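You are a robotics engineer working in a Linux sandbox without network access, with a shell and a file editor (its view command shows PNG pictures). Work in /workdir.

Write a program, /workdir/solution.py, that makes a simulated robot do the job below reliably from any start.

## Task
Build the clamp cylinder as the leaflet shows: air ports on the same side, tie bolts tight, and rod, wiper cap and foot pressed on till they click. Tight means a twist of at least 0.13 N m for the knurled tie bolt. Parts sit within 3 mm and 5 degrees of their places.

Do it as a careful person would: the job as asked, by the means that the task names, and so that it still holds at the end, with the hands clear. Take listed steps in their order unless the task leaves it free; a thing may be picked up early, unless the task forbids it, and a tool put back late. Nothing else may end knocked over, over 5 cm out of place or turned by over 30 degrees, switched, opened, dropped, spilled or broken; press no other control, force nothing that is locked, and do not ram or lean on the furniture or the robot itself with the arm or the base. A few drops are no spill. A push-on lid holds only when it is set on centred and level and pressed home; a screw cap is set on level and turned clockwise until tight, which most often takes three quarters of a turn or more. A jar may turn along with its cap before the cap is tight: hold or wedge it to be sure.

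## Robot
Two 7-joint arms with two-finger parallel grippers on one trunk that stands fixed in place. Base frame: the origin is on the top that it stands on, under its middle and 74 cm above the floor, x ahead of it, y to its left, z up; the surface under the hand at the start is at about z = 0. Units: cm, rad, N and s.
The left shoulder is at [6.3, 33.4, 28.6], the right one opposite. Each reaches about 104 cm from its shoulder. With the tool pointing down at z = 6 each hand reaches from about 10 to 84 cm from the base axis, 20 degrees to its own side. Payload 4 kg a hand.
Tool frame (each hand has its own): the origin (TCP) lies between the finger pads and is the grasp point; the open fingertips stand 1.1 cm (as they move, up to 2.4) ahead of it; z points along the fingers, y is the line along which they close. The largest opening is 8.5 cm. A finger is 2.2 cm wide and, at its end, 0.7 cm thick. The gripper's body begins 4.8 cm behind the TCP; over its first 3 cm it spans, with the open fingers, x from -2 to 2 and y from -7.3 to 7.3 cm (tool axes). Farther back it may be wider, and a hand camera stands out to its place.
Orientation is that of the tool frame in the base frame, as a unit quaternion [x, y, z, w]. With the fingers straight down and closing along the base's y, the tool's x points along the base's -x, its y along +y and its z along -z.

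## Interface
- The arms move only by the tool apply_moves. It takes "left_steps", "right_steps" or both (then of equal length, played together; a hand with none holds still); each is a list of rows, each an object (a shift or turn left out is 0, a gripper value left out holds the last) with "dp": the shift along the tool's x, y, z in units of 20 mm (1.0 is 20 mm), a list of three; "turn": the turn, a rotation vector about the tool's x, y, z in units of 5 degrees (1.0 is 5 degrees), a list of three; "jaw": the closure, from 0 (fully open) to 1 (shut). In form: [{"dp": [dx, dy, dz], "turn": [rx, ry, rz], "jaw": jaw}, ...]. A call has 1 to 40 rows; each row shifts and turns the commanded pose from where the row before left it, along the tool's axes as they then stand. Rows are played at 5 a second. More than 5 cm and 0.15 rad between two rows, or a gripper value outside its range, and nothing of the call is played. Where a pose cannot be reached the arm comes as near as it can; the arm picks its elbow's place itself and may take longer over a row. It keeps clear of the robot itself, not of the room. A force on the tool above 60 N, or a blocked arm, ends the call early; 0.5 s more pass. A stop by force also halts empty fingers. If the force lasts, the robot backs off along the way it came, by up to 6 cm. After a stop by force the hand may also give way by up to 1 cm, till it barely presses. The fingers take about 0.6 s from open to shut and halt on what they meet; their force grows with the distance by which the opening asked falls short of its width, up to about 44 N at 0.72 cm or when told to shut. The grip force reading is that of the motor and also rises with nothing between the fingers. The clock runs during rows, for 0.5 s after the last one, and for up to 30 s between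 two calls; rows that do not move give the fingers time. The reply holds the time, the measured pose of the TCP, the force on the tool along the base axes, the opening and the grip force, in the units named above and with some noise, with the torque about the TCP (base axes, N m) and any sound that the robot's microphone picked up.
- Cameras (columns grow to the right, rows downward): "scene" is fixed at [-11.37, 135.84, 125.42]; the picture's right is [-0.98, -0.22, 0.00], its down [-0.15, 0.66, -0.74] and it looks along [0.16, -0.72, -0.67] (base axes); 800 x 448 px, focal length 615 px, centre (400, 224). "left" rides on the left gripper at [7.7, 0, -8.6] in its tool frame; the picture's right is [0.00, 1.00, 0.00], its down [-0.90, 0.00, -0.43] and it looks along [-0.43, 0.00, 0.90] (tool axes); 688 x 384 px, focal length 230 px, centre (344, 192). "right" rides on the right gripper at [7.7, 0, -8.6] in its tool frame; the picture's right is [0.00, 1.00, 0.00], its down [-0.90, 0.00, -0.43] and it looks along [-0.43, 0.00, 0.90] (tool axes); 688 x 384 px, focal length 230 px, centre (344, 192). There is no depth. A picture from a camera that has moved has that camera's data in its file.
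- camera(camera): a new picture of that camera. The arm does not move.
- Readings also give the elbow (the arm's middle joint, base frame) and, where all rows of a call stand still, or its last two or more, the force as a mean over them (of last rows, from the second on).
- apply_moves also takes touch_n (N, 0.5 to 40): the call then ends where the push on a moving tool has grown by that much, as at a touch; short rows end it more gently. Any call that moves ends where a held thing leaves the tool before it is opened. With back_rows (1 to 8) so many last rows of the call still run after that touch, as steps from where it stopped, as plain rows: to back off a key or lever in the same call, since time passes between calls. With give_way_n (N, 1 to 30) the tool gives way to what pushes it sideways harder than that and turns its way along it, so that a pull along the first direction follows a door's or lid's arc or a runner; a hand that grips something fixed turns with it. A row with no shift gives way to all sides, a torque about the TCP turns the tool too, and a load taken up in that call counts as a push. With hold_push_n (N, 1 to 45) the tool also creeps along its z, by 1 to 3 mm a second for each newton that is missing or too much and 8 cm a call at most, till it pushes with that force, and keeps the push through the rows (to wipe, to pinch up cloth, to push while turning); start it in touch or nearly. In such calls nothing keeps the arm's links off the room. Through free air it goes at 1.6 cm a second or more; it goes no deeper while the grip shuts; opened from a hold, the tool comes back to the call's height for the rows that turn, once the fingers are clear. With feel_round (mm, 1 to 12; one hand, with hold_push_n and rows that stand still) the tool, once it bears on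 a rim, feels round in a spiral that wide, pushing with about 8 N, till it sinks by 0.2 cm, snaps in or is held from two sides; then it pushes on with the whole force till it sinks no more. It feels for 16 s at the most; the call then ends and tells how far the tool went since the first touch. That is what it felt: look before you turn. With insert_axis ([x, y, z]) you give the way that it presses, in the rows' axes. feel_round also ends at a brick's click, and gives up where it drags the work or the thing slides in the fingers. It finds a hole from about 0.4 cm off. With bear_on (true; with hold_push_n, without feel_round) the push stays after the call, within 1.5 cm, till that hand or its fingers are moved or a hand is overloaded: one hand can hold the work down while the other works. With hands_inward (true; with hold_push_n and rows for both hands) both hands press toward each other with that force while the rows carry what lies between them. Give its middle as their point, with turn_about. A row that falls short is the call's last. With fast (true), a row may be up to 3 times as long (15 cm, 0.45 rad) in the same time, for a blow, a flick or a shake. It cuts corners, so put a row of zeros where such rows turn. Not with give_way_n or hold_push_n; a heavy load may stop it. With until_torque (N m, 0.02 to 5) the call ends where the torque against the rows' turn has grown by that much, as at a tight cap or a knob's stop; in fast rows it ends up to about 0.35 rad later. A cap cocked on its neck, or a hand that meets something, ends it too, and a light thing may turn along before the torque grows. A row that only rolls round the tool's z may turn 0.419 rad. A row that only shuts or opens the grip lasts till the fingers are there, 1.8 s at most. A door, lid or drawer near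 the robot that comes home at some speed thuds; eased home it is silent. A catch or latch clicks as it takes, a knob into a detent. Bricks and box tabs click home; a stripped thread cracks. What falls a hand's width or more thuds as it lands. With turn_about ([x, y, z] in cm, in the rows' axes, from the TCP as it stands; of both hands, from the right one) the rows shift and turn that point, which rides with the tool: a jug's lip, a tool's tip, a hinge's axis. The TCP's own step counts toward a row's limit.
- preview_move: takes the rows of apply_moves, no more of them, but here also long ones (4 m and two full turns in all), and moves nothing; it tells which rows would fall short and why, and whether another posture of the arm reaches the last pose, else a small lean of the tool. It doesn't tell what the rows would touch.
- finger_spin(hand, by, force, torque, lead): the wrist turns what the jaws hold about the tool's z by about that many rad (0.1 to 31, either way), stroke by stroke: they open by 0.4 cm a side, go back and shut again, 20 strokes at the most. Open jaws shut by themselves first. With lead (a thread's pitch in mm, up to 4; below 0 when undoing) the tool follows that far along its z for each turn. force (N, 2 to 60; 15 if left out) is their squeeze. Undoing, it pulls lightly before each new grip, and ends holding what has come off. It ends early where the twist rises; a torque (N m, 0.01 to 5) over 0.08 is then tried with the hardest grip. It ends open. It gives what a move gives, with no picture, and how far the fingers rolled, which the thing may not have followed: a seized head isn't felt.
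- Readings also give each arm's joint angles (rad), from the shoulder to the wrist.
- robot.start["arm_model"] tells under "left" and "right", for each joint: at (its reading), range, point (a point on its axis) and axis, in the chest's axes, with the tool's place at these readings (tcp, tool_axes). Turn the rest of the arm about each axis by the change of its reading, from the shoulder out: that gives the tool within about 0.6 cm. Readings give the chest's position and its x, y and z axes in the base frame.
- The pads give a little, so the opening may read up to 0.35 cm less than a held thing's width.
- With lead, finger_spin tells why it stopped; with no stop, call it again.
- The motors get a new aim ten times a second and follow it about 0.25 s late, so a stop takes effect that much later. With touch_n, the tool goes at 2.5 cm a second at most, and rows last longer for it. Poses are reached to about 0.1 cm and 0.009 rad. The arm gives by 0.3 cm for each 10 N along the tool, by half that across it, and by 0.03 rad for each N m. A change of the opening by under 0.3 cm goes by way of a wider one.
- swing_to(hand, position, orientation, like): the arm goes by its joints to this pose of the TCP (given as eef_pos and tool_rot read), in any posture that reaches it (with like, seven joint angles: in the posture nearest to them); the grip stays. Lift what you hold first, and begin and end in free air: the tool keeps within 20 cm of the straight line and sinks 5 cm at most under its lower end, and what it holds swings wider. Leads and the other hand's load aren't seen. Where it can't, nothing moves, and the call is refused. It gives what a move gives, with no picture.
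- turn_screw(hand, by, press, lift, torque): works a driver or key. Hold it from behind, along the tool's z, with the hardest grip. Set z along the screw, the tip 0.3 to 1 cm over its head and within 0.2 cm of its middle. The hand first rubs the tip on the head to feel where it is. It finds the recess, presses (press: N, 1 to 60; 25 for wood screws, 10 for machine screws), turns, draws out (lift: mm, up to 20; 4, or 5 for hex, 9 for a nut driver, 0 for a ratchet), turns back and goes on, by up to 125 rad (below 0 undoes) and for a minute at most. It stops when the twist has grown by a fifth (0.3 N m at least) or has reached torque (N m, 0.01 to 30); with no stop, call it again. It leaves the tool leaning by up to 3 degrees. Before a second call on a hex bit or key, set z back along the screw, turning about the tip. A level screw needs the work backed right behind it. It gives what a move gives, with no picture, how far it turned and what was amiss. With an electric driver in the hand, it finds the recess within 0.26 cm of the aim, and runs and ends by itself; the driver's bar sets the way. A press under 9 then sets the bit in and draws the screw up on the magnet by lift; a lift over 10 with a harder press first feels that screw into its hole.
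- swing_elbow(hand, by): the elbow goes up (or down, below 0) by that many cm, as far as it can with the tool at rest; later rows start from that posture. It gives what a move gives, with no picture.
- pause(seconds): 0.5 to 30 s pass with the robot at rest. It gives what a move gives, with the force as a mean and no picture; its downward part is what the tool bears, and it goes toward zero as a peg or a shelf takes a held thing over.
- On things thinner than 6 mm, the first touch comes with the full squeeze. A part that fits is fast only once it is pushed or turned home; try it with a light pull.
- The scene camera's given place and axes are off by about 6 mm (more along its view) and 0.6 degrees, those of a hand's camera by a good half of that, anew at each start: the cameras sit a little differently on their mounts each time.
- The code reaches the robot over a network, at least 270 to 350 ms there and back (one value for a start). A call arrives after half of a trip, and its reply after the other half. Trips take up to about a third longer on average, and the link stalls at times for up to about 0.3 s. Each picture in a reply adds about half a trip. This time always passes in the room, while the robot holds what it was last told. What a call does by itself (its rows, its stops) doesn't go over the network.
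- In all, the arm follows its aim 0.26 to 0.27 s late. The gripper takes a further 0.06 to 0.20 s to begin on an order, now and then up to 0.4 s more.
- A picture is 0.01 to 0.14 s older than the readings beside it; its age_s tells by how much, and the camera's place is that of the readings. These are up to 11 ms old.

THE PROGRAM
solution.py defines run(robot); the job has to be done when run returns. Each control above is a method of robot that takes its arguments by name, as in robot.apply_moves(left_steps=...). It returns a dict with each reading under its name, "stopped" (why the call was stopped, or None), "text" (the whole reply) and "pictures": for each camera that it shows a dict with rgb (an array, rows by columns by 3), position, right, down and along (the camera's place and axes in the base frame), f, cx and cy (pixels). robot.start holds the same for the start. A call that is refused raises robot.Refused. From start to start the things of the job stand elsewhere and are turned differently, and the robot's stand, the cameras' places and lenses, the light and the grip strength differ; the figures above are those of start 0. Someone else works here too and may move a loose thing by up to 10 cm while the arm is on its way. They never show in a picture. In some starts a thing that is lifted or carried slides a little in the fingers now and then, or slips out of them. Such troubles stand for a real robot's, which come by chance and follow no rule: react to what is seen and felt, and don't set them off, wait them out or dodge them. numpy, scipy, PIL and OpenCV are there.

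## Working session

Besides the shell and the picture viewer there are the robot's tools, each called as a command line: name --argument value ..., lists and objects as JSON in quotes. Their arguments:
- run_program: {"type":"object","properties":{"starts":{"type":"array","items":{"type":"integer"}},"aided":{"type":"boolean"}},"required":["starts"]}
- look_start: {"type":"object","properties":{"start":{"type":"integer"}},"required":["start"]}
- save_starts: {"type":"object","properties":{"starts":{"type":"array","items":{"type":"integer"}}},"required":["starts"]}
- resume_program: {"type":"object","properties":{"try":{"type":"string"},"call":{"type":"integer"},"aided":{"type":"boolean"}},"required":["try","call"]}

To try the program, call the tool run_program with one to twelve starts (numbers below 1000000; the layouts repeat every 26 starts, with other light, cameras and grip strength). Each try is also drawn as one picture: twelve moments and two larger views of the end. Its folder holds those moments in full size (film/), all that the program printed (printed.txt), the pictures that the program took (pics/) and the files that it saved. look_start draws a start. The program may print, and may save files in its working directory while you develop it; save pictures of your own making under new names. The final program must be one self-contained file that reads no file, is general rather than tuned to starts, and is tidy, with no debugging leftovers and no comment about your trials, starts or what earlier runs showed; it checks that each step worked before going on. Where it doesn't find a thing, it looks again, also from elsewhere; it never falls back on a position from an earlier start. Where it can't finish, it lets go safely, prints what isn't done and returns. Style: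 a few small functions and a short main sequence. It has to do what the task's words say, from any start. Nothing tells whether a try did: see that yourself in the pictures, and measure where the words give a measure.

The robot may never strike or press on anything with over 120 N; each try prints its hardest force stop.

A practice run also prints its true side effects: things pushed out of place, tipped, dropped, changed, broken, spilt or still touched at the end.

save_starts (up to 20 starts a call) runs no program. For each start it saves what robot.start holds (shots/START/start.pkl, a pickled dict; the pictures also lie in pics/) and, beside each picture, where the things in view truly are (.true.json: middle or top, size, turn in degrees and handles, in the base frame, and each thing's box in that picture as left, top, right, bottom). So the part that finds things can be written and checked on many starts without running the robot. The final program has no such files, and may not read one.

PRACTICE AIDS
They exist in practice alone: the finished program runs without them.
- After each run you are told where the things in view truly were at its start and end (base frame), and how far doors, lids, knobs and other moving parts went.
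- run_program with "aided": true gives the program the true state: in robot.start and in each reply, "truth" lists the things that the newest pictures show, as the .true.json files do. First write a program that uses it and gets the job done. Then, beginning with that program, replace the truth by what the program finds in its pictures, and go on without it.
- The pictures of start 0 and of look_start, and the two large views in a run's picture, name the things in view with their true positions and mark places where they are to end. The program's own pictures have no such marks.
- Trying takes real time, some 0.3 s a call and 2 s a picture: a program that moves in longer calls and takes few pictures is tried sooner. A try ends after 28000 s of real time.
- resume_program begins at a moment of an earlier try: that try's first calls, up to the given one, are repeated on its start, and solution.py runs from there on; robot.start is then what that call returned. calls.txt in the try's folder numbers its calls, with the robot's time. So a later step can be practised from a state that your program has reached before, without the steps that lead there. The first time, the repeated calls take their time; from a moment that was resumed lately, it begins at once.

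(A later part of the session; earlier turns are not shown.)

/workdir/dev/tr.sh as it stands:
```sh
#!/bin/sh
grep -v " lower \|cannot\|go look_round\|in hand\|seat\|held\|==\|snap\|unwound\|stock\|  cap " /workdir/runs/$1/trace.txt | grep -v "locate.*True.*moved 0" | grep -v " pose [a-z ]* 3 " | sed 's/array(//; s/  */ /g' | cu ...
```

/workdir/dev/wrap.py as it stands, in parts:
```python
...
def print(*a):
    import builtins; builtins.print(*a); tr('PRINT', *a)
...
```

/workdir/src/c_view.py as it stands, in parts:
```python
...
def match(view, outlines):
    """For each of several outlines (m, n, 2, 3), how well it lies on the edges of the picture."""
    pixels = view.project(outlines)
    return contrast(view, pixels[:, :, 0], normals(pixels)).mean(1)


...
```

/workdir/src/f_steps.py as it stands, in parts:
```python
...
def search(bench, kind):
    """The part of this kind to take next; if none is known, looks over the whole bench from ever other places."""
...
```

```bash
cd /workdir && ls runs/023_start3 runs/023_start3/film; wc -l runs/023_start3/trace.txt; cut -c1-170 runs/023_start3/trace.txt | sed -n 1,140p
```

```text
runs/023_start3:
calls.txt
film
film.png
log2.pkl
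pics
printed.txt
solution.py
trace.txt

runs/023_start3/film:
00_0s.png
01_32s.png
02_88s.png
03_112s.png
04_153s.png
05_210s.png
06_293s.png
07_365s.png
08_453s.png
09_562s.png
10_781s.png
11_903s.png
170 runs/023_start3/trace.txt
    8.9 unwound right [40.01 -5.1  35.99] [40. 17.  1. 76. -0. 87.  1.] 
   21.2 unwound left [49.62 25.78 36.02] [10. 18.  1. 75. -0. 87.  1.] 
   61.9 stock 12 missing [] centre [30.8 10.   0. ] None [-55.2  74.4  75.6]
  136.8 stock 12 missing ['piston rod'] centre [31.01  9.99  0.  ] 180.05 [-54.8  74.8  76. ]
  168.6 stock 14 missing [] centre [31.01  9.99  0.  ] 180.05 [-54.8  74.8  76. ]
  168.6 == yellow buffer 
  192.4   locate yellow buffer right -140 0 True [20.68 20.02  0.  ] moved 0.1  TRUE d=[ 0.02 -0.02] z=[0.0, 1.0] yaw=-145.0 tilt=0
  201.4   held right gap 3.56 42.2 hold [0.04 0.   2.61]
  204.5   in hand -135 z 4.5 err 0 TRUE d=[-0.01  0.05] z=[4.5, 5.5] yaw=-139.0 tilt=0
  206.8    lower 3.4 -> 3.27 aim [0. 0.] at [-0.19  0.27] F [0.1, 0.0, -0.5] 
  209.5    lower 2.4 -> 2.71 aim [0. 0.] at [-0.    0.03] F [-0.4, 0.0, 1.2] STOP
  211.3    lower 2.3 -> 2.71 aim [0. 0.] at [ 0.02 -0.01] F [-0.3, -0.1, 1.7] STOP
  213.8   seat -135 z 2.6 err 0 TRUE d=[-0.01  0.01] z=[2.6, 3.6] yaw=-140.0 tilt=0
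  213.8 == piston 
  217.4   locate piston right -130 1 True [37.  -3.5  2.4] moved 0.2  TRUE d=[-0. -0.] z=[2.4, 7.2] yaw=-90.0 tilt=0
  226.8   held right gap 2.37 42.9 hold [-0.02 -0.    5.34]
  229.6   in hand -135 z 5.08 err 0 TRUE d=[0.03 0.02] z=[5.1, 10.0] yaw=-95.0 tilt=0
  232.0    lower 4.0 -> 3.87 aim [0. 0.] at [ 0.   -0.15] F [0.8, 0.0, -0.8] 
  234.5    lower 2.9 -> 3.3 aim [0. 0.] at [0.05 0.14] F [-0.9, 0.3, -1.0] STOP
  238.0    lower 2.9 -> 2.79 aim [-0.02 -0.06] at [-0.01 -0.09] F [0.1, 0.4, -1.0] 
  240.0    lower 1.7 -> 2.01 aim [-0.02 -0.06] at [ 0.02 -0.06] F [0.2, 1.3, 3.2] 
  242.7   seat -135 z 2.0 err 0 TRUE d=[-0.01 -0.09] z=[2.0, 6.8] yaw=-95.0 tilt=0
  242.7 == blue piston seal 
  258.1   locate blue piston seal left -140 25 True [21.56 32.8   0.  ] moved 0.0  TRUE d=[-0.06 -0.1 ] z=[0.0, 0.8] yaw=-129.0 tilt=0
  269.1   held left gap 4.91 42.0 hold [ 0.89 -0.    2.22]
  278.4    go put_down left 205 25 [48.9  53.26  2.39] cost 8.8 
  281.9    lower -0.6 -> 0.02 aim [17.77 43.22] at [17.7  43.49] F [0.8, 0.1, -0.1] STOP
  287.7   locate blue piston seal left -150 0 True [48.61 53.44  0.  ] moved 0.1  TRUE d=[-0.01 -0.04] z=[0.0, 0.8] yaw=-144.0 tilt=0
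  298.8   held left gap 4.91 42.8 hold [ 0.04 -0.    2.18]
  305.3   in hand -195 z 8.59 err 0 TRUE d=[ 0.05 -0.  ] z=[8.6, 9.4] yaw=171.0 tilt=0
  307.7    lower 7.2 -> 7.23 aim [0. 0.] at [-0.13  0.02] F [-0.4, 0.3, 0.8] 
  310.3    lower 6.1 -> 6.64 aim [0. 0.] at [-0.13 -0.07] F [0.2, 0.0, 0.3] STOP
  313.5    lower 6.1 -> 6.71 aim [0.06 0.02] at [ 0.13 -0.03] F [0.0, 0.7, 0.1] STOP
  317.2    lower 6.1 -> 6.06 aim [-0.06  0.08] at [-0.06  0.02] F [0.7, -0.2, -0.9] 
  320.0    lower 4.1 -> 4.4 aim [-0.06  0.08] at [-0.13  0.08] F [1.3, -0.2, -0.4] STOP
  323.1   seat -195 z 4.4 err 0 TRUE d=[-0.11  0.11] z=[4.4, 5.2] yaw=172.0 tilt=0
  323.1 == black guide ring 
  332.8   locate black guide ring left -130 31 True [13.12 42.24  0.  ] moved 0.3  TRUE d=[-0.02 -0.04] z=[0.0, 0.8] yaw=52.0 tilt=0
  342.6   held left gap 4.75 43.1 hold [0.95 0.   2.35]
  351.2    go put_down left 175 31 [37.43 55.2   2.5 ] cost 9.0 
  354.6    lower -0.6 -> -0.0 aim [ 6.03 45.24] at [ 5.98 45.44] F [-0.3, -0.4, 0.6] STOP
  361.2   locate black guide ring left -180 0 True [36.89 55.42  0.  ] moved 0.1  TRUE d=[ 0.01 -0.02] z=[0.0, 0.8] yaw=-4.0 tilt=0
  370.5   held left gap 4.77 43.1 hold [0.05 0.   2.25]
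  376.0   in hand -195 z 8.34 err 0 TRUE d=[0.05 0.01] z=[8.4, 9.2] yaw=-18.0 tilt=0
  378.4    lower 7.2 -> 7.14 aim [0. 0.] at [-0.03 -0.08] F [-0.3, -0.2, -0.3] 
  380.7    lower 6.1 -> 6.59 aim [0. 0.] at [-0.1 -0. ] F [-0.5, -0.4, -0.2] STOP
  384.0    lower 6.1 -> 6.58 aim [0.06 0.02] at [-0.07 -0.05] F [0.0, 0.0, -1.2] STOP
  387.1    lower 6.1 -> 6.75 aim [ 0.06 -0.1 ] at [ 0.04 -0.14] F [0.3, -1.0, 0.4] STOP
  390.6    lower 6.1 -> 6.56 aim [-0.02  0.12] at [-0.06  0.06] F [-1.4, 0.6, -0.6] STOP
  393.7    lower 6.1 -> 6.68 aim [0.14 0.08] at [0.08 0.11] F [-0.3, 0.1, 0.2] STOP
  397.3    lower 6.1 -> 6.56 aim [-0.1  -0.16] at [-0.19 -0.01] F [0.0, 0.2, 0.2] STOP
  400.0    lower 6.1 -> 6.8 aim [ 0.18 -0.06] at [ 0.26 -0.13] F [0.4, 1.0, 1.2] STOP
  403.6    lower 6.1 -> 6.57 aim [-0.14  0.16] at [-0.08  0.03] F [0.4, 0.2, -0.4] STOP
  406.6    lower 6.1 -> 6.81 aim [0.02 0.24] at [0.02 0.35] F [0.1, 0.3, 1.3] STOP
  410.0    lower 6.1 -> 6.77 aim [ 0.02 -0.26] at [ 0.02 -0.32] F [-0.2, -0.1, -0.4] STOP
  413.4    lower 6.1 -> 6.67 aim [-0.22 -0.14] at [-0.25 -0.09] F [0.1, 0.0, -0.1] STOP
  416.4    lower 6.1 -> 6.79 aim [0.26 0.06] at [0.22 0.08] F [0.0, -1.0, -0.1] STOP
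  420.1    lower 6.1 -> 6.57 aim [-0.26  0.1 ] at [-0.2   0.04] F [0.2, -0.5, -0.2] STOP
  423.0    lower 6.1 -> 6.77 aim [ 0.16 -0.22] at [ 0.13 -0.27] F [-0.6, 0.8, -0.1] STOP
  426.3    lower 6.1 -> 6.78 aim [0.16 0.24] at [0.23 0.2 ] F [-1.1, 0.8, 0.2] STOP
  429.7    lower 6.1 -> 6.67 aim [-0.14  0.28] at [-0.11  0.19] F [0.4, 0.4, 1.1] STOP
  432.8    lower 6.1 -> 6.76 aim [-0.14 -0.28] at [-0.2  -0.28] F [0.4, -0.5, 0.2] STOP
  436.3    lower 6.1 -> 6.6 aim [ 0.1  -0.04] at [-0.05  0.05] F [-0.3, -0.2, 0.1] STOP
  439.6    lower 6.1 -> 6.69 aim [-0.04 -0.12] at [-0.09 -0.15] F [0.6, -0.1, -0.2] STOP
  443.1    lower 6.1 -> 6.67 aim [-0.3   0.24] at [-0.25  0.21] F [1.0, 1.3, -0.5] STOP
  446.5    lower 6.1 -> 6.78 aim [ 0.3  -0.26] at [ 0.35 -0.25] F [-0.1, 0.2, 0.3] STOP
  449.4    lower 6.1 -> 6.78 aim [ 0.3  -0.04] at [0.19 0.07] F [0.1, 0.1, 0.4] STOP
  452.6    lower 6.1 -> 6.78 aim [-0.3  -0.22] at [-0.22 -0.21] F [0.3, 0.7, -0.3] STOP
  455.9    lower 6.1 -> 6.79 aim [0.3 0.3] at [0.29 0.23] F [-0.6, -0.2, 0.2] STOP
  456.9 PRINT the black guide ring would not go in
  467.0    go put_down left 200 0 [50.47 49.47  2.25] cost 5.0 
  470.7    lower -0.6 -> -0.05 aim [19.51 39.51] at [19.71 39.29] F [0.2, 0.5, -0.7] STOP
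  478.8    go look_round left 170 0 [47.06 31.02 28.72] cost 3.5 
  483.1    go look_round left 230 0 [36.51 60.92 28.72] cost 7.2 
  490.1    go look_round left 110 25 [37.12 32.02 26.2 ] cost 15.8 
  490.1   pose black guide ring 3 [50.75 49.4   0.58] tilt 4.3 az 79 TRUE (array([ 0.05, -0.1 , -0.18]), 0) cpu 6
  501.7    go look_round left 170 25 [53.95 58.9  12.49] cost 9.9 
  508.5    go look_round left 290 25 [40.92 47.42 12.49] cost 16.8 
  512.2    go look_round left 290 25 [59.81 54.22 12.49] cost 22.0 
  512.2   pose black guide ring 6 [50.8  49.32  0.46] tilt 1.4 az -73 TRUE (array([ 0.  , -0.02, -0.06]), 0) cpu 9
  529.1   locate black guide ring left -160 0 True [50.79 49.34  0.  ] moved 0.0  TRUE d=[ 0.01 -0.04] z=[0.0, 0.8] yaw=16.0 tilt=0
  539.9   held left gap 4.78 42.2 hold [-0.06  0.    2.26]
  546.0   in hand -195 z 8.42 err 0 TRUE d=[-0.01  0.03] z=[8.4, 9.2] yaw=-18.0 tilt=1
  548.4    lower 7.2 -> 7.01 aim [0. 0.] at [0.11 0.2 ] F [0.4, 0.6, -1.2] 
  550.5    lower 6.1 -> 6.63 aim [0. 0.] at [0.05 0.06] F [0.2, 0.5, 0.0] STOP
  553.9    lower 6.1 -> 6.65 aim [-0.04 -0.06] at [-0.1  0. ] F [0.8, 0.3, 0.7] STOP
  557.4    lower 6.1 -> 6.72 aim [ 0.1  -0.06] at [ 0.03 -0.09] F [0.2, 0.4, 0.4] STOP
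  561.0    lower 6.1 -> 6.64 aim [-0.04  0.12] at [-0.04  0.1 ] F [-1.1, -0.5, -0.6] STOP
  564.1    lower 6.1 -> 6.73 aim [0.16 0.06] at [0.08 0.07] F [0.2, 0.2, 1.2] STOP
  567.5    lower 6.1 -> 6.63 aim [-0.12 -0.14] at [-0.12  0.01] F [0.2, 0.2, -0.7] STOP
  570.6    lower 6.1 -> 6.8 aim [ 0.04 -0.2 ] at [ 0.05 -0.15] F [-0.2, 0.1, 0.4] STOP
  574.0    lower 6.1 -> 6.7 aim [-0.2   0.12] at [-0.18  0.04] F [0.0, -0.3, -0.7] STOP
  577.2    lower 6.1 -> 6.75 aim [0.06 0.22] at [0.06 0.2 ] F [0.0, -0.7, 0.4] STOP
  580.3    lower 6.1 -> 6.84 aim [ 0.22 -0.08] at [ 0.22 -0.06] F [-0.1, 0.4, 0.6] STOP
  584.1    lower 6.1 -> 6.05 aim [-0.24 -0.1 ] at [-0.14 -0.04] F [1.0, -0.3, 0.7] 
  586.3    lower 4.9 -> 5.37 aim [-0.24 -0.1 ] at [-0.2  -0.11] F [1.8, 0.3, 1.5] STOP
  589.1   seat -195 z 5.2 err 0 TRUE d=[-0.01  0.01] z=[5.2, 6.0] yaw=-14.0 tilt=0
  589.1 == piston plate 
  596.0   locate piston plate left -130 0 True [27.38 60.72  0.  ] moved 0.2  TRUE d=[ 0.02 -0.02] z=[0.0, 0.8] yaw=12.0 tilt=0
  604.4   held left gap 4.83 42.8 hold [0.03 0.   2.2 ]
  610.1   in hand -195 z 8.28 err 0 TRUE d=[-0.   -0.04] z=[8.2, 9.1] yaw=-52.0 tilt=0
  612.5    lower 7.2 -> 7.1 aim [0. 0.] at [ 0.02 -0.09] F [-0.1, 0.0, -0.3] 
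  615.1    lower 6.1 -> 6.13 aim [0. 0.] at [-0.01 -0.08] F [0.0, -0.5, 0.3] 
  616.9    lower 5.7 -> 6.0 aim [0. 0.] at [0.01 0.03] F [0.1, -0.1, -1.2] STOP
  619.3   seat -195 z 6.0 err 0 TRUE d=[-0.01  0.01] z=[6.0, 6.8] yaw=-52.0 tilt=0
  619.3 == piston rod 
  623.5   locate piston rod left -200 0 True [ 36.94 -10.29   2.6 ] moved 0.3  TRUE d=[ 0.06 -0.01] z=[2.6, 17.9] yaw=-90.0 tilt=0
  632.1   held left gap 1.42 42.6 hold [ 0.06 -0.   14.28]
  635.0 INJECT ROD^ [31.17  9.99  8.8 ]
  637.8   in hand -210 z 8.96 err -1.1 TRUE d=[-0.03  0.03] z=[6.8, 22.1] yaw=-104.0 tilt=1
  640.1    lower 7.2 -> 7.86 aim [0. 0.] at [ 0.07 -0.01] F [-1.0, 0.8, 0.2] STOP
  643.6    play left 14 {'touch_n': 3.5} [30.89 10.05 21.87] -209.7 gap 1.0 43.0 F [0.1, -1.7, -2.0] Mz -0.01 snap stopped in row 13 (left hand): the force on the tool ch
  643.6    lower 6.1 -> 6.49 aim [0. 0.] at [-0.09  0.17] F [0.1, -1.7, -2.0] STOP
  647.1    lower 6.1 -> 6.48 aim [ 0.   -0.06] at [ 0.04 -0.12] F [-0.3, 0.5, 0.8] STOP
  650.5    lower 6.1 -> 6.49 aim [0.06 0.06] at [0.05 0.01] F [-0.2, -0.2, 0.8] STOP
  653.6    lower 6.1 -> 6.49 aim [-0.12  0.  ] at [ 0.03 -0.03] F [0.9, 0.6, 0.1] STOP
  657.0    lower 6.1 -> 6.5 aim [-0.12 -0.12] at [-0.15 -0.04] F [0.4, 1.0, -0.2] STOP
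  660.4    lower 6.1 -> 6.51 aim [ 0.18 -0.02] at [ 0.15 -0.05] F [-0.1, 0.6, -0.7] STOP
  663.7    lower 6.1 -> 6.49 aim [0.04 0.16] at [0.14 0.14] F [-1.0, -0.5, 0.0] STOP
  667.1    lower 6.1 -> 6.51 aim [-0.08  0.08] at [-0.11  0.01] F [0.1, 0.1, -1.0] STOP
  670.5    lower 6.1 -> 6.5 aim [-0.02 -0.22] at [ 0.04 -0.18] F [0.3, 1.1, 0.0] STOP
  674.1    lower 6.1 -> 6.53 aim [-0.24  0.1 ] at [-0.2   0.17] F [-0.7, -0.4, 0.1] STOP
  677.3    lower 6.1 -> 6.5 aim [ 0.2  -0.18] at [ 0.16 -0.18] F [-0.9, 0.3, -0.4] STOP
  680.8    lower 6.1 -> 6.49 aim [0.   0.28] at [0.01 0.23] F [-1.0, -0.1, 0.6] STOP
  684.0    lower 6.1 -> 6.54 aim [0.26 0.08] at [ 0.4  -0.02] F [-1.4, -0.3, 0.1] STOP
  687.6    lower 6.1 -> 6.52 aim [-0.26 -0.12] at [-0.16 -0.1 ] F [0.2, 0.9, 0.2] STOP
  690.9    lower 6.1 -> 6.52 aim [-0.14 -0.26] at [-0.11 -0.28] F [0.3, -0.1, 0.4] STOP
  694.5    lower 6.1 -> 6.55 aim [0.18 0.26] at [0.2  0.07] F [-0.6, 0.3, -3.0] STOP
  697.8    lower 6.1 -> 6.54 aim [-0.3  0. ] at [-0.28  0.15] F [1.0, 0.1, -2.9] STOP
  701.5    lower 6.1 -> 6.55 aim [ 0.1 -0.3] at [ 0.22 -0.39] F [-0.1, 0.2, -3.0] STOP
  704.8    lower 6.1 -> 6.55 aim [-0.14  0.3 ] at [-0.1   0.29] F [-1.3, -0.8, -3.0] STOP
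  708.1    lower 6.1 -> 6.56 aim [ 0.3 -0.1] at [ 0.29 -0.13] F [-0.1, -0.3, -1.4] STOP
  711.5    lower 6.1 -> 6.56 aim [0.3 0.2] at [0.36 0.1 ] F [0.3, -0.1, -2.4] STOP
  714.8    lower 6.1 -> 6.56 aim [-0.3  -0.24] at [-0.23 -0.2 ] F [0.9, 0.4, -2.3] STOP
  718.2    lower 6.1 -> 6.53 aim [-0.02  0.1 ] at [0.02 0.04] F [0.0, 0.1, -3.3] STOP
  721.4    lower 6.1 -> 6.57 aim [-0.3  0.3] at [-0.25  0.37] F [-0.3, -1.3, -2.7] STOP
  722.5 PRINT the piston rod would not go in
  730.1    play left 7 {} [ 37.36 -10.61  23.78] -239.6 gap 0.98 42.3 F [0.7, -0.5, 0.1] Mz -0.04  stopped in row 7 (left hand): the force on the tool passed its limit a
  730.1    TRAVEL FAILED left [ 36.9  -10.24  20.88] 120 0.0 at [ 37.36 -10.61  23.78] -240 [0.885, 0.576, -0.101, 1.295, 0.054, 1.244, 0.056]
  747.6    elbow room left 49 swung 22 [ 46.  59.  45. 133. -62. -28. -22.]
```

```bash
cd /workdir && cut -c1-170 runs/023_start3/trace.txt | sed -n 141,175p; cat > tmp/gates.py <<'EOF'
import glob,re,collections,sys
st=collections.defaultdict(list)
for f in sorted(glob.glob('runs/0[12][0-9]_*/trace.txt')):
    run=f.split('/')[1]
    if run<'015': continue
    kind=None; cnt=collections.Counter(); 
    def flush():
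        for k,v in cnt.items(): st[(kind,k)].append(v)
        cnt.clear()
    for l in open(f):
        m=re.match(r'\s*[\d.]+ == (.*?)\s*\d*\s*$',l)
        if m: flush(); kind=m.group(1); continue
        m=re.search(r'lower ([-\d.]+) -> ([-\d.]+)',l)
        if m and float(m.group(1))>0: cnt[m.group(1)]+=1
    flush()
for k,v in st.items():
    if len(v)>8 and max(v)>2: print(k,len(v),sorted(v)[::-1][:12], 'mean %.1f'%(sum(v)/len(v)))
EOF
python3 tmp/gates.py
```

```text
  747.6    elbow aside left -19 [46. 59. 45.] [50.47 49.47  9.81]
  747.6    go put_down left 240 -62 [50.47 49.47  7.81] cost 9.6 
  751.1    lower 0.05 -> 0.27 aim [26.26 51.27] at [26.24 51.19] F [-0.4, -1.7, 0.0] 
  758.1    elbow room left 49 swung 17 [ 31.  49.  11. 133. -82. -54.  -4.]
  764.2    go look_round left 149 0 [47.27 45.46 35.93] cost 2.6 
  771.9    go look_round left 299 0 [41.27 52.1  35.93] cost 9.6 
  771.9    cannot left [57.51 39.21 33.41]  row 19 (row 19: joint 6 at its end (1 is at the shoulder); short by 0.7 cm and 0.087 rad; no clear posture reaches the last po
  783.2    go look_round left 119 25 [46.49 42.02 33.41] cost 22.4 
  783.2   pose piston rod 3 [54.72 56.53  1.64] tilt 98.8 az -122 TRUE (array([-0.32, -0.53, -0.14]), 97) cpu 16
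  809.1    go look_round left 266 0 [38.42 56.64 25.75] cost 27.2 
  818.6    go look_round left 116 25 [43.76 41.18 23.98] cost 34.2 
  828.7    go look_round left 266 0 [38.42 56.64 25.75] cost 48.0 
  828.7   pose piston rod 6 [54.85 56.84  1.51] tilt 97.5 az -121 TRUE (array([-0.45, -0.84, -0.01]), 97) cpu 23
  863.4    go stand_up left -121 -40 [54.23 55.82  2.72] cost 8.5 
  891.0    TRAVEL FAILED left [37.65 -9.06 14.16] 240 57.52 at [37.8  -8.95 15.  ] -120 [-0.208, 1.225, -1.175, 1.681, -3.079, -0.686, 1.543]
  902.4 PRINT line 1711, in <lambda>
    new = lambda *a, **k: f(old, *a, **k)
                          ~^^^^^^^^^^^^^^
  File "solution.py", line 1726, in _
    try: return old(s, rows, **k)
                ~~~^^^^^^^^^^^^^^
  File "solution.py", line 729, in play
    reply = self.robot.apply_moves(**{self.side + '_steps': rows[first:first + 40]}, **limits)
    return self._answer()
           ~~~~~~~~~~~~^^
Refused: row 1 steps farther than a row can; nothing moved

('yellow buffer', '2.4') 30 [3, 3, 2, 2, 2, 2, 2, 2, 2, 2, 1, 1] mean 1.4
('blue piston seal', '6.1') 29 [7, 6, 3, 3, 3, 2, 2, 2, 1, 1, 1, 1] mean 1.7
('black guide ring', '6.1') 29 [35, 24, 7, 4, 4, 3, 3, 2, 2, 2, 2, 2] mean 3.9
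('piston plate', '6.1') 26 [7, 4, 2, 2, 2, 1, 1, 1, 1, 1, 1, 1] mean 1.5
('piston rod', '6.1') 25 [24, 5, 3, 2, 1, 1, 1, 1, 1, 1, 1, 1] mean 2.2
('front end cap', '12.0') 22 [4, 1, 1, 1, 1, 1, 1, 1, 1, 1, 1, 1] mean 1.1
('knurled tie bolt', '13.7') 40 [26, 20, 9, 6, 2, 2, 1, 1, 1, 1, 1, 1] mean 2.5
('knurled tie bolt', '3.0') 40 [3, 1, 1, 1, 1, 1, 1, 1, 1, 1, 1, 1] mean 1.1
('knurled tie bolt', '2.2') 40 [25, 22, 2, 1, 1, 1, 1, 1, 1, 1, 1, 1] mean 2.1
('dust boot', '18.6') 15 [3, 2, 2, 2, 2, 2, 2, 2, 1, 1, 1, 1] mean 1.6
('clamp foot', '20.0') 15 [3, 2, 2, 2, 2, 2, 1, 1, 1, 1, 1, 1] mean 1.5
```

View /workdir/runs/023_start3/film.png

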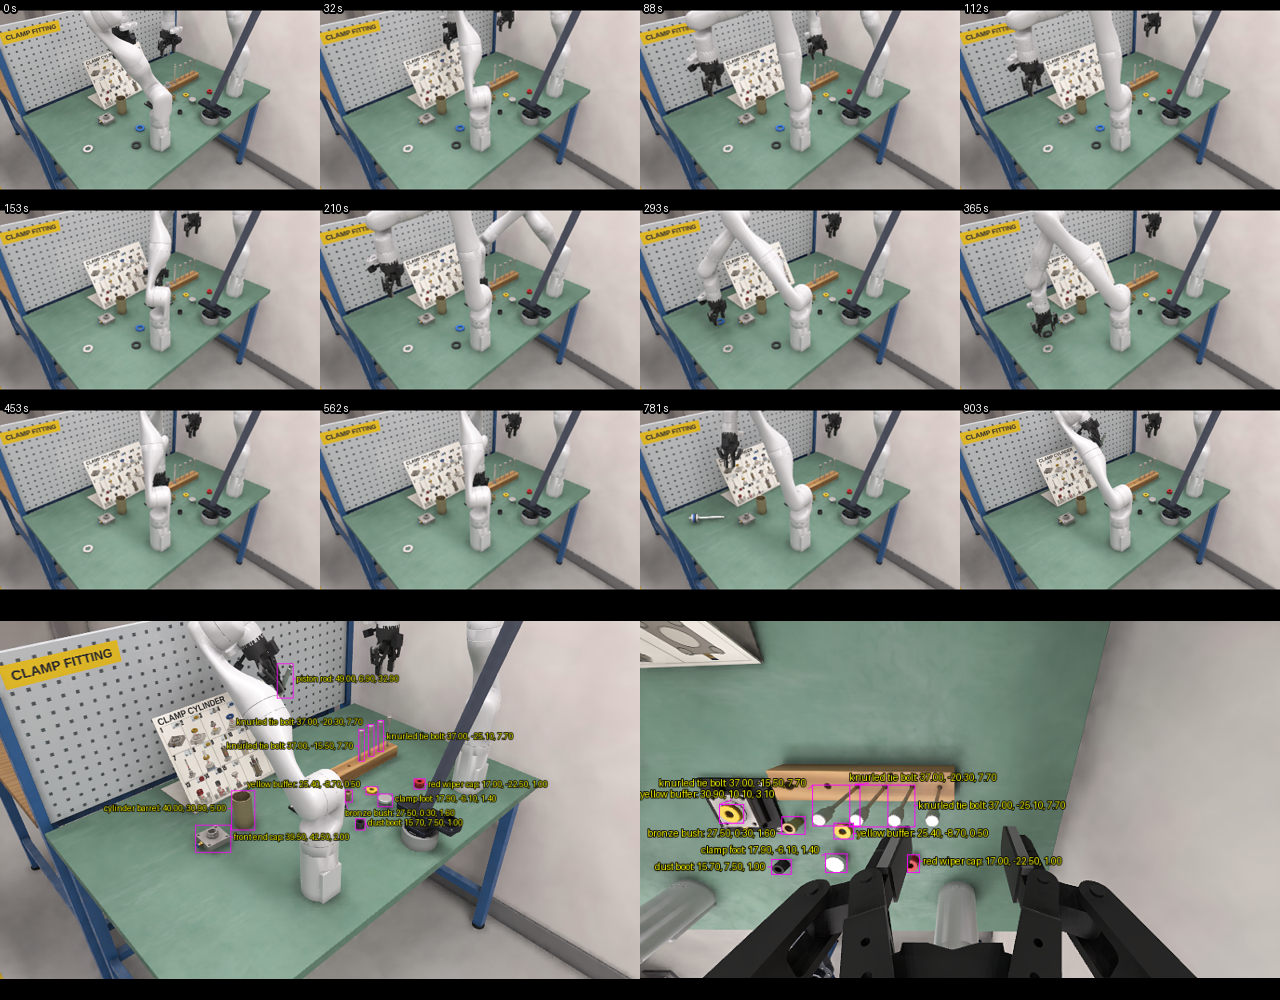

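```bash
cd /workdir && cat > tmp/gates2.py <<'EOF'
import glob,re,collections,sys
for f in sorted(glob.glob('runs/0[12][0-9]_*/trace.txt')):
    run=f.split('/')[1]
    if run<'015': continue
    kind=None; seq=collections.defaultdict(list); hand=''
    def flush():
        for k,v in seq.items():
            if len(v)>=4: print(run,kind,k,hand,len(v),' '.join(v[:12]),'...',v[-1])
        seq.clear()
    for l in open(f):
        m=re.match(r'\s*[\d.]+ == (.*?)\s*\d*\s*$',l)
        if m: flush(); kind=m.group(1); continue
        m=re.search(r'held (\w+) gap [\d.]+ ([\d.]+)',l)
        if m: hand=m.group(1)[0]+m.group(2)
        m=re.search(r'lower ([-\d.]+) -> ([-\d.]+) aim \[.*?\] at \[\s*([-\d.]+)\s+([-\d.]+)',l)
        if m and float(m.group(1))>0: seq[m.group(1)].append('%s(%d,%d)'%(m.group(2),float(m.group(3))*100,float(m.group(4))*100))
    flush()
EOF
python3 tmp/gates2.py
```

```text
015_start21 black guide ring 6.1 l34.8 7 6.63(7,11) 6.77(-17,-3) 6.66(12,7) 6.72(13,-1) 6.77(-7,-14) 6.7(-3,22) 6.13(-10,7) ... 6.13(-10,7)
015_start4 black guide ring 6.1 l42.6 24 6.64(5,3) 6.61(-7,4) 6.66(0,-11) 6.69(-2,14) 6.73(13,-1) 6.69(-7,-13) 6.67(-14,4) 6.73(15,12) 6.67(4,-10) 6.76(-9,20) 6.84(-2,-32) 6.83(-32,5) ... 6.16(-4,5)
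015_start4 red wiper cap 15.55 l43.4 12 16.01(0,0) 16.04(-8,-9) 15.98(1,7) 16.26(6,-3) 15.96(-10,-6) 16.02(4,7) 16.27(3,0) 15.98(-4,12) 16.32(-1,-7) 16.67(16,4) 16.0(-7,-7) 15.55(-11,0) ... 15.55(-11,0)
015_start9 red wiper cap 15.55 l32.7 8 15.92(0,4) 15.95(-3,-2) 16.32(3,1) 15.94(-5,-4) 15.95(4,5) 16.25(5,-2) 16.02(-8,-11) 15.59(-3,10) ... 15.59(-3,10)
016_start16 black guide ring 6.1 l26.4 4 6.65(-4,-6) 6.63(7,9) 6.71(6,-15) 6.04(-13,-5) ... 6.04(-13,-5)
016_start16 front end cap 12.0 l27.1 4 12.46(-1,-10) 12.41(9,-4) 12.38(-9,6) 12.3(1,16) ... 12.3(1,16)
016_start26 knurled tie bolt 13.7 r22.1 20 16.23(-11,-7) 16.21(20,13) 16.23(-7,5) 16.22(9,-9) 16.21(9,14) 16.25(-5,-13) 16.25(-10,6) 16.24(9,4) 16.19(5,44) 16.24(14,-28) 16.26(-24,-2) 16.23(-15,21) ... 13.76(17,3)
016_start26 knurled tie bolt 2.2 r22.1 25 13.87(5,-9) 13.88(8,28) 13.87(12,7) 13.89(-17,-9) 13.89(-22,7) 13.88(-5,17) 13.9(-3,-20) 13.9(25,-4) 13.89(5,-3) 13.88(14,-18) 13.9(15,16) 13.88(-3,-19) ... 2.39(21,12)
016_start29 piston plate 6.1 l42.9 4 6.57(6,-9) 6.78(-9,18) 6.6(-5,-4) 6.03(5,5) ... 6.03(5,5)
018_start19 piston plate 6.1 l33.5 7 6.57(1,8) 6.61(-3,-10) 6.75(12,14) 6.59(-5,-14) 6.68(-7,10) 6.65(13,-8) 6.11(-13,-9) ... 6.11(-13,-9)
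018_start19 knurled tie bolt 13.7 r33.2 26 14.41(4,-6) 14.42(-4,14) 14.44(-18,-13) 14.41(0,-16) 14.41(8,-14) 14.42(-18,20) 14.4(-3,13) 14.43(10,13) 14.42(-16,-22) 14.42(-21,-2) 14.41(34,-21) 14.42(8,5) ... 13.72(-5,19)
018_start19 knurled tie bolt 3.2 r33.2 31 3.99(315,-2796) 4.0(339,-2755) 4.0(327,-2787) 4.02(341,-2779) 4.01(345,-2788) 4.02(308,-2787) 4.02(346,-2768) 3.99(300,-2788) 3.99(314,-2780) 4.02(329,-2759) 3.99(357,-2808) 4.02(320,-2783) ... 3.14(326,-2800)
019_start12 knurled tie bolt 13.7 l31.8 6 14.41(-8,-13) 14.42(17,13) 14.38(3,-4) 14.4(4,13) 14.41(39,0) 13.66(-13,-14) ... 13.66(-13,-14)
020_start2 cylinder barrel 2.16 r21.9 10 2.79(1947,-5244) 2.79(1789,-5209) 2.78(1962,-5225) 2.93(1779,-5232) 2.8(1964,-5221) 2.8(1771,-5207) 2.93(1939,-5219) 2.87(1773,-5223) 2.76(1963,-5224) 2.78(1839,-4656) ... 2.78(1839,-4656)
020_start8 black guide ring 6.1 l22.4 4 6.64(0,0) 6.59(-1,-2) 6.66(4,11) 6.12(-14,12) ... 6.12(-14,12)
020_start8 piston rod 6.1 l22.6 5 6.85(16,-2) 6.88(-9,-9) 6.84(11,10) 6.85(3,-23) 6.07(-13,16) ... 6.07(-13,16)
022_start117 knurled tie bolt 2.2 r27.1 22 3.57(13,-2) 3.59(-4,10) 3.6(-1,-4) 3.58(16,-2) 3.6(-27,0) 3.6(7,-9) 3.58(-10,-5) 3.59(10,22) 3.6(-26,-13) 3.6(19,6) 3.61(11,7) 3.48(10,17) ... 2.42(6,-9)
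023_start20 blue piston seal 6.1 l33.6 7 6.68(7,1) 6.67(-17,1) 6.63(3,-12) 6.62(-1,5) 6.62(5,-5) 6.75(19,12) 6.04(-14,-10) ... 6.04(-14,-10)
023_start20 knurled tie bolt 4.4 r33.9 4 4.36(326,-2826) 4.45(345,-2820) 4.37(323,-2841) 4.4(316,-2838) ... 4.4(316,-2838)
023_start20 knurled tie bolt 3.2 r33.9 16 3.77(340,-2839) 3.74(332,-2815) 3.69(336,-2829) 3.67(315,-2804) 3.63(338,-2819) 3.58(342,-2809) 3.51(325,-2838) 3.84(337,-2809) 4.09(323,-2835) 4.09(302,-2814) 4.1(358,-2849) 4.1(323,-2842) ... 3.21(327,-2816)
023_start20 knurled tie bolt 13.7 r33.9 9 14.42(21,8) 14.42(-11,1) 14.41(21,2) 14.4(-6,4) 14.43(-5,2) 14.4(27,-17) 14.41(-12,-3) 14.42(-16,11) 13.65(10,21) ... 13.65(10,21)
023_start25 blue piston seal 6.1 r26.7 6 6.67(-6,0) 6.64(5,7) 6.67(13,-4) 6.66(-8,5) 6.64(-9,-9) 6.01(18,10) ... 6.01(18,10)
023_start3 black guide ring 6.1 l42.2 35 6.59(-10,0) 6.58(-7,-5) 6.75(4,-14) 6.56(-6,6) 6.68(8,11) 6.56(-19,-1) 6.8(26,-13) 6.57(-8,3) 6.81(2,35) 6.77(2,-32) 6.67(-25,-9) 6.79(22,8) ... 6.05(-14,-4)
023_start3 piston rod 6.1 l42.6 24 6.49(-9,17) 6.48(4,-12) 6.49(5,1) 6.49(3,-3) 6.5(-15,-4) 6.51(15,-5) 6.49(14,14) 6.51(-11,1) 6.5(4,-18) 6.53(-20,17) 6.5(16,-18) 6.49(1,23) ... 6.57(-25,37)
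```

```bash
cd /workdir && dev/tr.sh 023_start25 150 | sed -n 1,60p; echo; dev/tr.sh 023_start20 150 | sed -n 1,70p
```

```text
 310.8 go put_down left 185 18 [44.16 36.71 2.42] cost 5.3 
 366.9 INJECT PLATE^ [30.91 -0.19 8.8 ]
 371.5 PRINT the piston plate slipped out of the fingers
 432.7 TRAVEL FAILED left [ 13.58 -14.04 26.31] 95.74 25 at [ 14.52 -13.39 26.14] -263 [1.323, 0.764, -0.183, 0.969, 0.12, 1.841, -0.026]
 432.7 PRINT the left hand could not get where it should
 479.0 pose piston plate 6 None
 479.0 PRINT the piston plate is not to be seen
 584.3 pose piston plate 16 None
 696.2 pose piston plate 16 None
 820.5 pose piston plate 16 None
 820.5 PRINT stopped, as the piston plate was not found; not done: fit the piston plate, fit the piston rod, fit the yellow buffer, fit the cylinder b

 539.2 go put_down left 195 10 [45.9 44.01 4.69] cost 4.4 
 610.5 INJECT BUSH^ [31.06 4.98 22.13]
 615.0 PRINT the bronze bush slipped out of the fingers
 693.5 pose bronze bush 6 [40.03 -0.6 1.18] tilt 83.5 az -9 TRUE ([-0.03, 0. , 0.02]), 83) cpu 8
 710.6 go stand_up right -9 -15 [41.58 -0.85 2.75] cost 30.1 
 728.0 go put_down right 330 8 [17.24 -3.33 3.66] cost 9.4 
 803.9 pose bronze bush 6 [16.35 -2.94 1.19] tilt 83.5 az -32 TRUE ([ 0.05, -0.06, 0.01]), 83) cpu 10
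 829.5 go stand_up left 148 35 [18.08 -4.02 2.73] cost 3.2 
 846.6 go put_down left 190 -49 [ 22.37 -10.77 3.8 ] cost 4.1 
 933.2 pose bronze bush 6 [ 23.87 -10.43 1.61] tilt 0.3 az 62 TRUE ([ 0.03, -0.07, -0.01]), 0) cpu 9
 1005.5 INJECT BOLT^ [34.11 7.75 18.2 ]
 1010.0 play right 1 {} [33.47 7.41 34.73] -135.4 gap 2.91 0.0 F [-0.8, 0.3, 0.8] Mz -0.02 thud 
 1010.0 PRINT the knurled tie bolt slipped out of the fingers
 1092.2 pose knurled tie bolt 6 [34.13 6.2 10.24] tilt 13.1 az 100 TRUE ([-0.33, 1.6 , -0.14]), 0) cpu 15
 1130.7 pose knurled tie bolt 9 [34.2 6.1 10.27] tilt 14.0 az 102 TRUE ([-0.4 , 1.7 , -0.17]), 0) cpu 24
 1163.0 go stand_up left 102 -35 [33.58 9. 18.72] cost 9.5 
 1176.7 go put_back left 120 -21 [ 36.59 -19.66 16.63] cost 4.2 
 1206.5 play left 1 {} [ 36.29 -19.7 20.04] -240.5 gap 2.9 0.0 F [0.8, 0.4, 0.7] Mz 0.0 thud 
 1279.3 pose knurled tie bolt 6 [ 49.97 -32.78 0.75] tilt 89.0 az 125 TRUE ([ 0.13, -0.02, -0.15]), 87) cpu 16
 1309.9 go stand_up right 125 -30 [ 45.62 -26.65 2.8 ] cost 56.2 
 1316.1 MISS 1.74 [([-0.7, 1.2, 7.4], 3.42, [0.8, -1.1, 1.3])]
 1316.1 PRINT the knurled tie bolt was missed by the fingers
 1389.2 pose knurled tie bolt 6 [ 49.99 -32.73 0.71] tilt 88.5 az 125 TRUE ([ 0.11, -0.07, -0.11]), 87) cpu 13
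 1418.8 go stand_up right 165 0 [ 49.99 -32.73 2.55] cost 16.5 4.36
 1496.0 pose knurled tie bolt 6 [ 52.61 -37.52 0.7 ] tilt 88.5 az 165 TRUE ([ 0.09, 0.02, -0.1 ]), 87) cpu 15
 1518.5 go stand_up right 165 5 [ 46.22 -35.81 2.66] cost 26.1 
 1544.8 go put_down right 325 3 [19.82 -4.4 2.52] cost 21.1 
 1652.6 pose knurled tie bolt 6 [14.34 -0.47 0.73] tilt 88.8 az -35 TRUE ([-0.04, 0.07, -0.13]), 88) cpu 12
 1675.7 go stand_up right -35 -45 [20.78 -4.91 2.64] cost 3.3 
 1694.1 go put_back right 240 44 [ 37.88 -19.01 15.58] cost 1.2 
 1789.0 pose knurled tie bolt 6 [ 37. -20.46 7.68] tilt 0.2 az 152 TRUE ([-0. , -0.04, 0.02]), 0) cpu 16
 1838.1 pose knurled tie bolt 9 [ 36.99 -20.47 7.68] tilt 0.1 az 125 TRUE ([ 0.01, -0.03, 0.02]), 0) cpu 18
 1879.9 INJECT BOLT^ [33.81 7.45 18.16]
 1884.1 play right 1 {} [33.57 7.76 34.57] -135.0 gap 2.88 0.0 F [-0.3, 0.8, 0.4] Mz 0.03 thud 
 1884.1 PRINT the knurled tie bolt slipped out of the fingers
 1964.4 pose knurled tie bolt 6 [32.82 15.64 1.09] tilt 91.7 az 112 TRUE ([ 0.08, -0.04, -0.09]), 91) cpu 14
 1987.3 go stand_up left 112 0 [30.34 21.92 2.57] cost 23.2 
 2009.6 go put_down left 270 2 [43.72 40. 2.59] cost 4.3 
 2069.0 pose knurled tie bolt 6 [43.86 46.79 0.7 ] tilt 88.4 az -90 TRUE ([ 0.04, 0.01, -0.1 ]), 88) cpu 10
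 2088.8 elbow room left 50 swung 20 [ 27. 41. 12. 114. 46. 45. -141.]
 2090.5 go stand_up left -90 -45 [43.87 38.96 2.64] cost 3.5 
 2108.6 go put_back left 255 43 [ 37.44 -18.75 15.54] cost 4.3 
 2193.8 pose knurled tie bolt 6 [ 36.94 -20.45 7.68] tilt 0.2 az 84 TRUE ([ 0.06, -0.05, 0.02]), 0) cpu 14
 2231.2 INJECT BOLT^ [33.55 7.71 18.43]
 2235.6 PRINT the knurled tie bolt slipped out of the fingers
 2242.6 play right 14 {} [ 45.15 -33.47 30.26] -181.4 gap 3.87 0.0 F [0.0, -0.3, 0.0] Mz 0.03 thud 
 2323.5 pose knurled tie bolt 6 [38.08 5.15 1.13] tilt 92.0 az -62 TRUE ([ 0.02, 0.05, -0.03]), 91) cpu 15
 2358.4 go stand_up left 118 -5 [41.14 -0.71 2.66] cost 26.8 
 2376.6 go put_down left 155 -7 [40.11 42.46 2.66] cost 4.2 
 2439.9 pose knurled tie bolt 6 [34.33 45.16 0.68] tilt 88.2 az -25 TRUE ([-0.13, 0.04, -0.08]), 87) cpu 13
 2458.3 go stand_up left 155 30 [41.15 42. 2.8 ] cost 3.4 
 2478.0 go put_back left 165 -58 [ 35.2 -19.93 15.25] cost 4.2 
 2563.0 pose knurled tie bolt 6 [ 36.94 -20.42 7.69] tilt 1.8 az 140 TRUE ([-0.04, 0.02, 0.01]), 1) cpu 15
 2721.6 go put_down right 250 18 [16.22 -6.15 2.77] cost 3.0 
 2847.8 go put_down right 285 37 [18.56 -7.12 3.72] cost 3.3 
 2892.9 PRINT done
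```

```bash
cd /workdir && grep -n "twist\|== tight" runs/022_start118/trace.txt | cut -c1-130 | tail -40; cat dev/mkslip.py; cat dev/build.py; cat dev/ed.py
```

```text
141: 1169.8 == tighten 225
145: 1212.8   twist 0.14 True turned 95 None
146: 1212.8 == tighten 45
150: 1248.2   twist 0.14 True turned 11 None
151: 1248.2 == tighten 315
155: 1283.6   twist 0.14 True turned 38 None
156: 1283.6 == tighten 135
160: 1318.1   twist 0.14 True turned 27 None
161: 1318.1 == tighten 225
163: 1334.1   twist 0.14 True turned 2 None
164: 1334.1 == tighten 45
166: 1348.2   twist 0.14 True turned 18 None
167: 1348.2 == tighten 315
169: 1361.7   twist 0.14 True turned 2 None
170: 1361.7 == tighten 135
172: 1376.5   twist 0.14 True turned 7 None
173: 1376.5 == tighten_hard 225
175: 1396.9   twist 0.14 True turned 20 None
177: 1405.5   twist 0.19 True turned 17 None
178: 1405.5 == tighten_hard 45
180: 1417.7   twist 0.14 True turned 2 None
182: 1425.0   twist 0.19 True turned 5 None
183: 1425.0 == tighten_hard 315
185: 1439.7   twist 0.14 True turned 11 None
187: 1447.5   twist 0.19 True turned 13 None
188: 1447.5 == tighten_hard 135
190: 1459.7   twist 0.14 True turned 5 None
192: 1467.0   twist 0.19 True turned 2 None
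import sys,pickle,subprocess
plans=eval(sys.argv[1]); keys={}
for n,plan in plans.items():
    s=pickle.load(open(f'/workdir/shots/{n}/start.pkl','rb')); keys[tuple(list(s['left_eef_pos'])+list(s['right_eef_pos']))]=plan.split()
open('/workdir/tmp/slip_.py','w').write(open('/workdir/dev/slip.py').read().replace('%KEYS%',repr(keys))); print(len(keys))
subprocess.run('python3 /workdir/dev/build.py wrap %s /workdir/tmp/slip_.py'%' '.join(sys.argv[2:]),shell=True)
import sys,glob
s=''.join(open(f).read() for f in sorted(glob.glob('/workdir/src/*.py')))
if 'wrap' in sys.argv: s+=open('/workdir/dev/wrap.py').read()+'\nSHORT=%s\n'%('short' in sys.argv)+''.join(open(a).read() for a in sys.argv[1:] if a.endswith('.py'))
open('/workdir/solution.py','w').write(s); compile(s,'solution.py','exec'); print(s.count('\n'),'lines')
def edit(p,*pairs):
    s=open(p).read()
    for a,b in pairs:
        assert s.count(a)==1,(p,s.count(a),a)
        s=s.replace(a,b)
    open(p,'w').write(s)
def between(p,a,b):
    s=open(p).read(); i=s.index(a); return s[i:s.index(b,i)] if b else s[i:]
```

```bash
cd /workdir && for r in 016_start26 020_start2 020_start8 021_start26; do echo "--- $r"; grep "twist\|until_torque\|spin\|fric\|slip" runs/$r/trace.txt | cut -c1-150 | tail -14; done; cat dev/exp_fric.py | head -60; grep -h " held " runs/0[12]*/trace.txt | head -0; for f in runs/0[12]*/trace.txt; do echo -n "$(basename $(dirname $f)):$(grep -m1 ' held ' $f | awk '{print $6}') "; done
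```

```text
--- 016_start26
  621.7 PRINT the knurled tie bolt slipped out of the fingers
--- 020_start2
  501.8 PRINT the cylinder barrel slipped out of the fingers
 1570.6 PRINT the cylinder barrel slipped out of the fingers
 1997.8 PRINT the knurled tie bolt slipped out of the fingers
--- 020_start8
  267.6 PRINT the yellow buffer slipped out of the fingers
 1069.7 PRINT the red wiper cap slipped out of the fingers
--- 021_start26

def run(robot):
    global AIDED
    AIDED = True
    bench = Bench(robot); arm = bench.arms[0]
    import builtins; P = builtins.print
    for thr in (.03, .05, .07, .09):
        out = []
        for k in range(6):
            s = 1 if k % 2 else -1
            arm.aim = pointing(-s * -30); arm.move(arm.pos); y0 = arm.yaw
            ok = arm.play([{'turn': [0, 0, -s * -1]}] * 12, until_torque=thr); out.append('-' if ok else round(abs(wrap(arm.yaw - y0))))
        P('air', thr, out)
    bench.survey()
    part = search(bench, BOLT); pose = approach(bench, part, BOLTS[0]); arm = pose.arm
    goal = grip_pose(part, pose.yaw, 0); F = lambda: arm.readings[arm.side + '_force'][2]
    for up in (.7, 0):
        arm.move(goal + up * UP, .5, gap=2.8); arm.settle(goal + up * UP); arm.set_gap(0); z0 = arm.pos[2]
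        P('grip', up, arm.gap, arm.readings[arm.side + '_gripper_force']); out = []
        for k in range(12):
            arm.play([{'dp': [0, 0, .05]}]); out.append((round(z0 - arm.pos[2], 2), F()))
            if z0 - arm.pos[2] > 1.0: break
        P(out); out = []
        for k in range(3): arm.readings.update(robot.pause(seconds=1)); out.append(F())
        P('creep', out)
        arm.set_gap(2.8)
    out = []
    for thr in (10, 13, 16, 19, 22, 26, 30, 35):
        arm.move(goal + .7 * UP, .5, gap=2.8); arm.set_gap(0); z0 = arm.pos[2]
        ok = arm.play([{'dp': [0, 0, .05]}] * int(7 + thr * .3), touch_n=thr); out.append((thr, 'slip' if ok else 'stop', round(z0 - arm.pos[2], 2), F())); arm.set_gap(2.8)
        if ok: break
    P(out)
    arm.move(arm.pos + 5 * UP)
014_start16:26.7 014_start21:35.4 014_start4: 014_start9:32.9 015_start16:27.1 015_start19:34.3 015_start21:34.7 015_start22:32.6 015_start4:42.9 015_start9:32.3 016_start16:26.7 016_start26:21.6 016_start27:23.3 016_start29:42.9 017_start5:43.9 017_start6:26.0 018_start17:28.2 018_start19:33.4 018_start21:34.6 018_start24:40.6 019_start12:32.1 019_start15:33.2 019_start18:34.7 019_start7:28.8 020_start10:26.8 020_start2:22.2 020_start7:28.7 020_start8:23.2 022_start114:29.2 022_start115:20.8 022_start117:26.9 022_start118:31.8 023_start20:33.9 023_start23:23.6 023_start25:26.6 023_start3:42.2 grep: runs/021_start26/trace.txt: No such file or directory
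```

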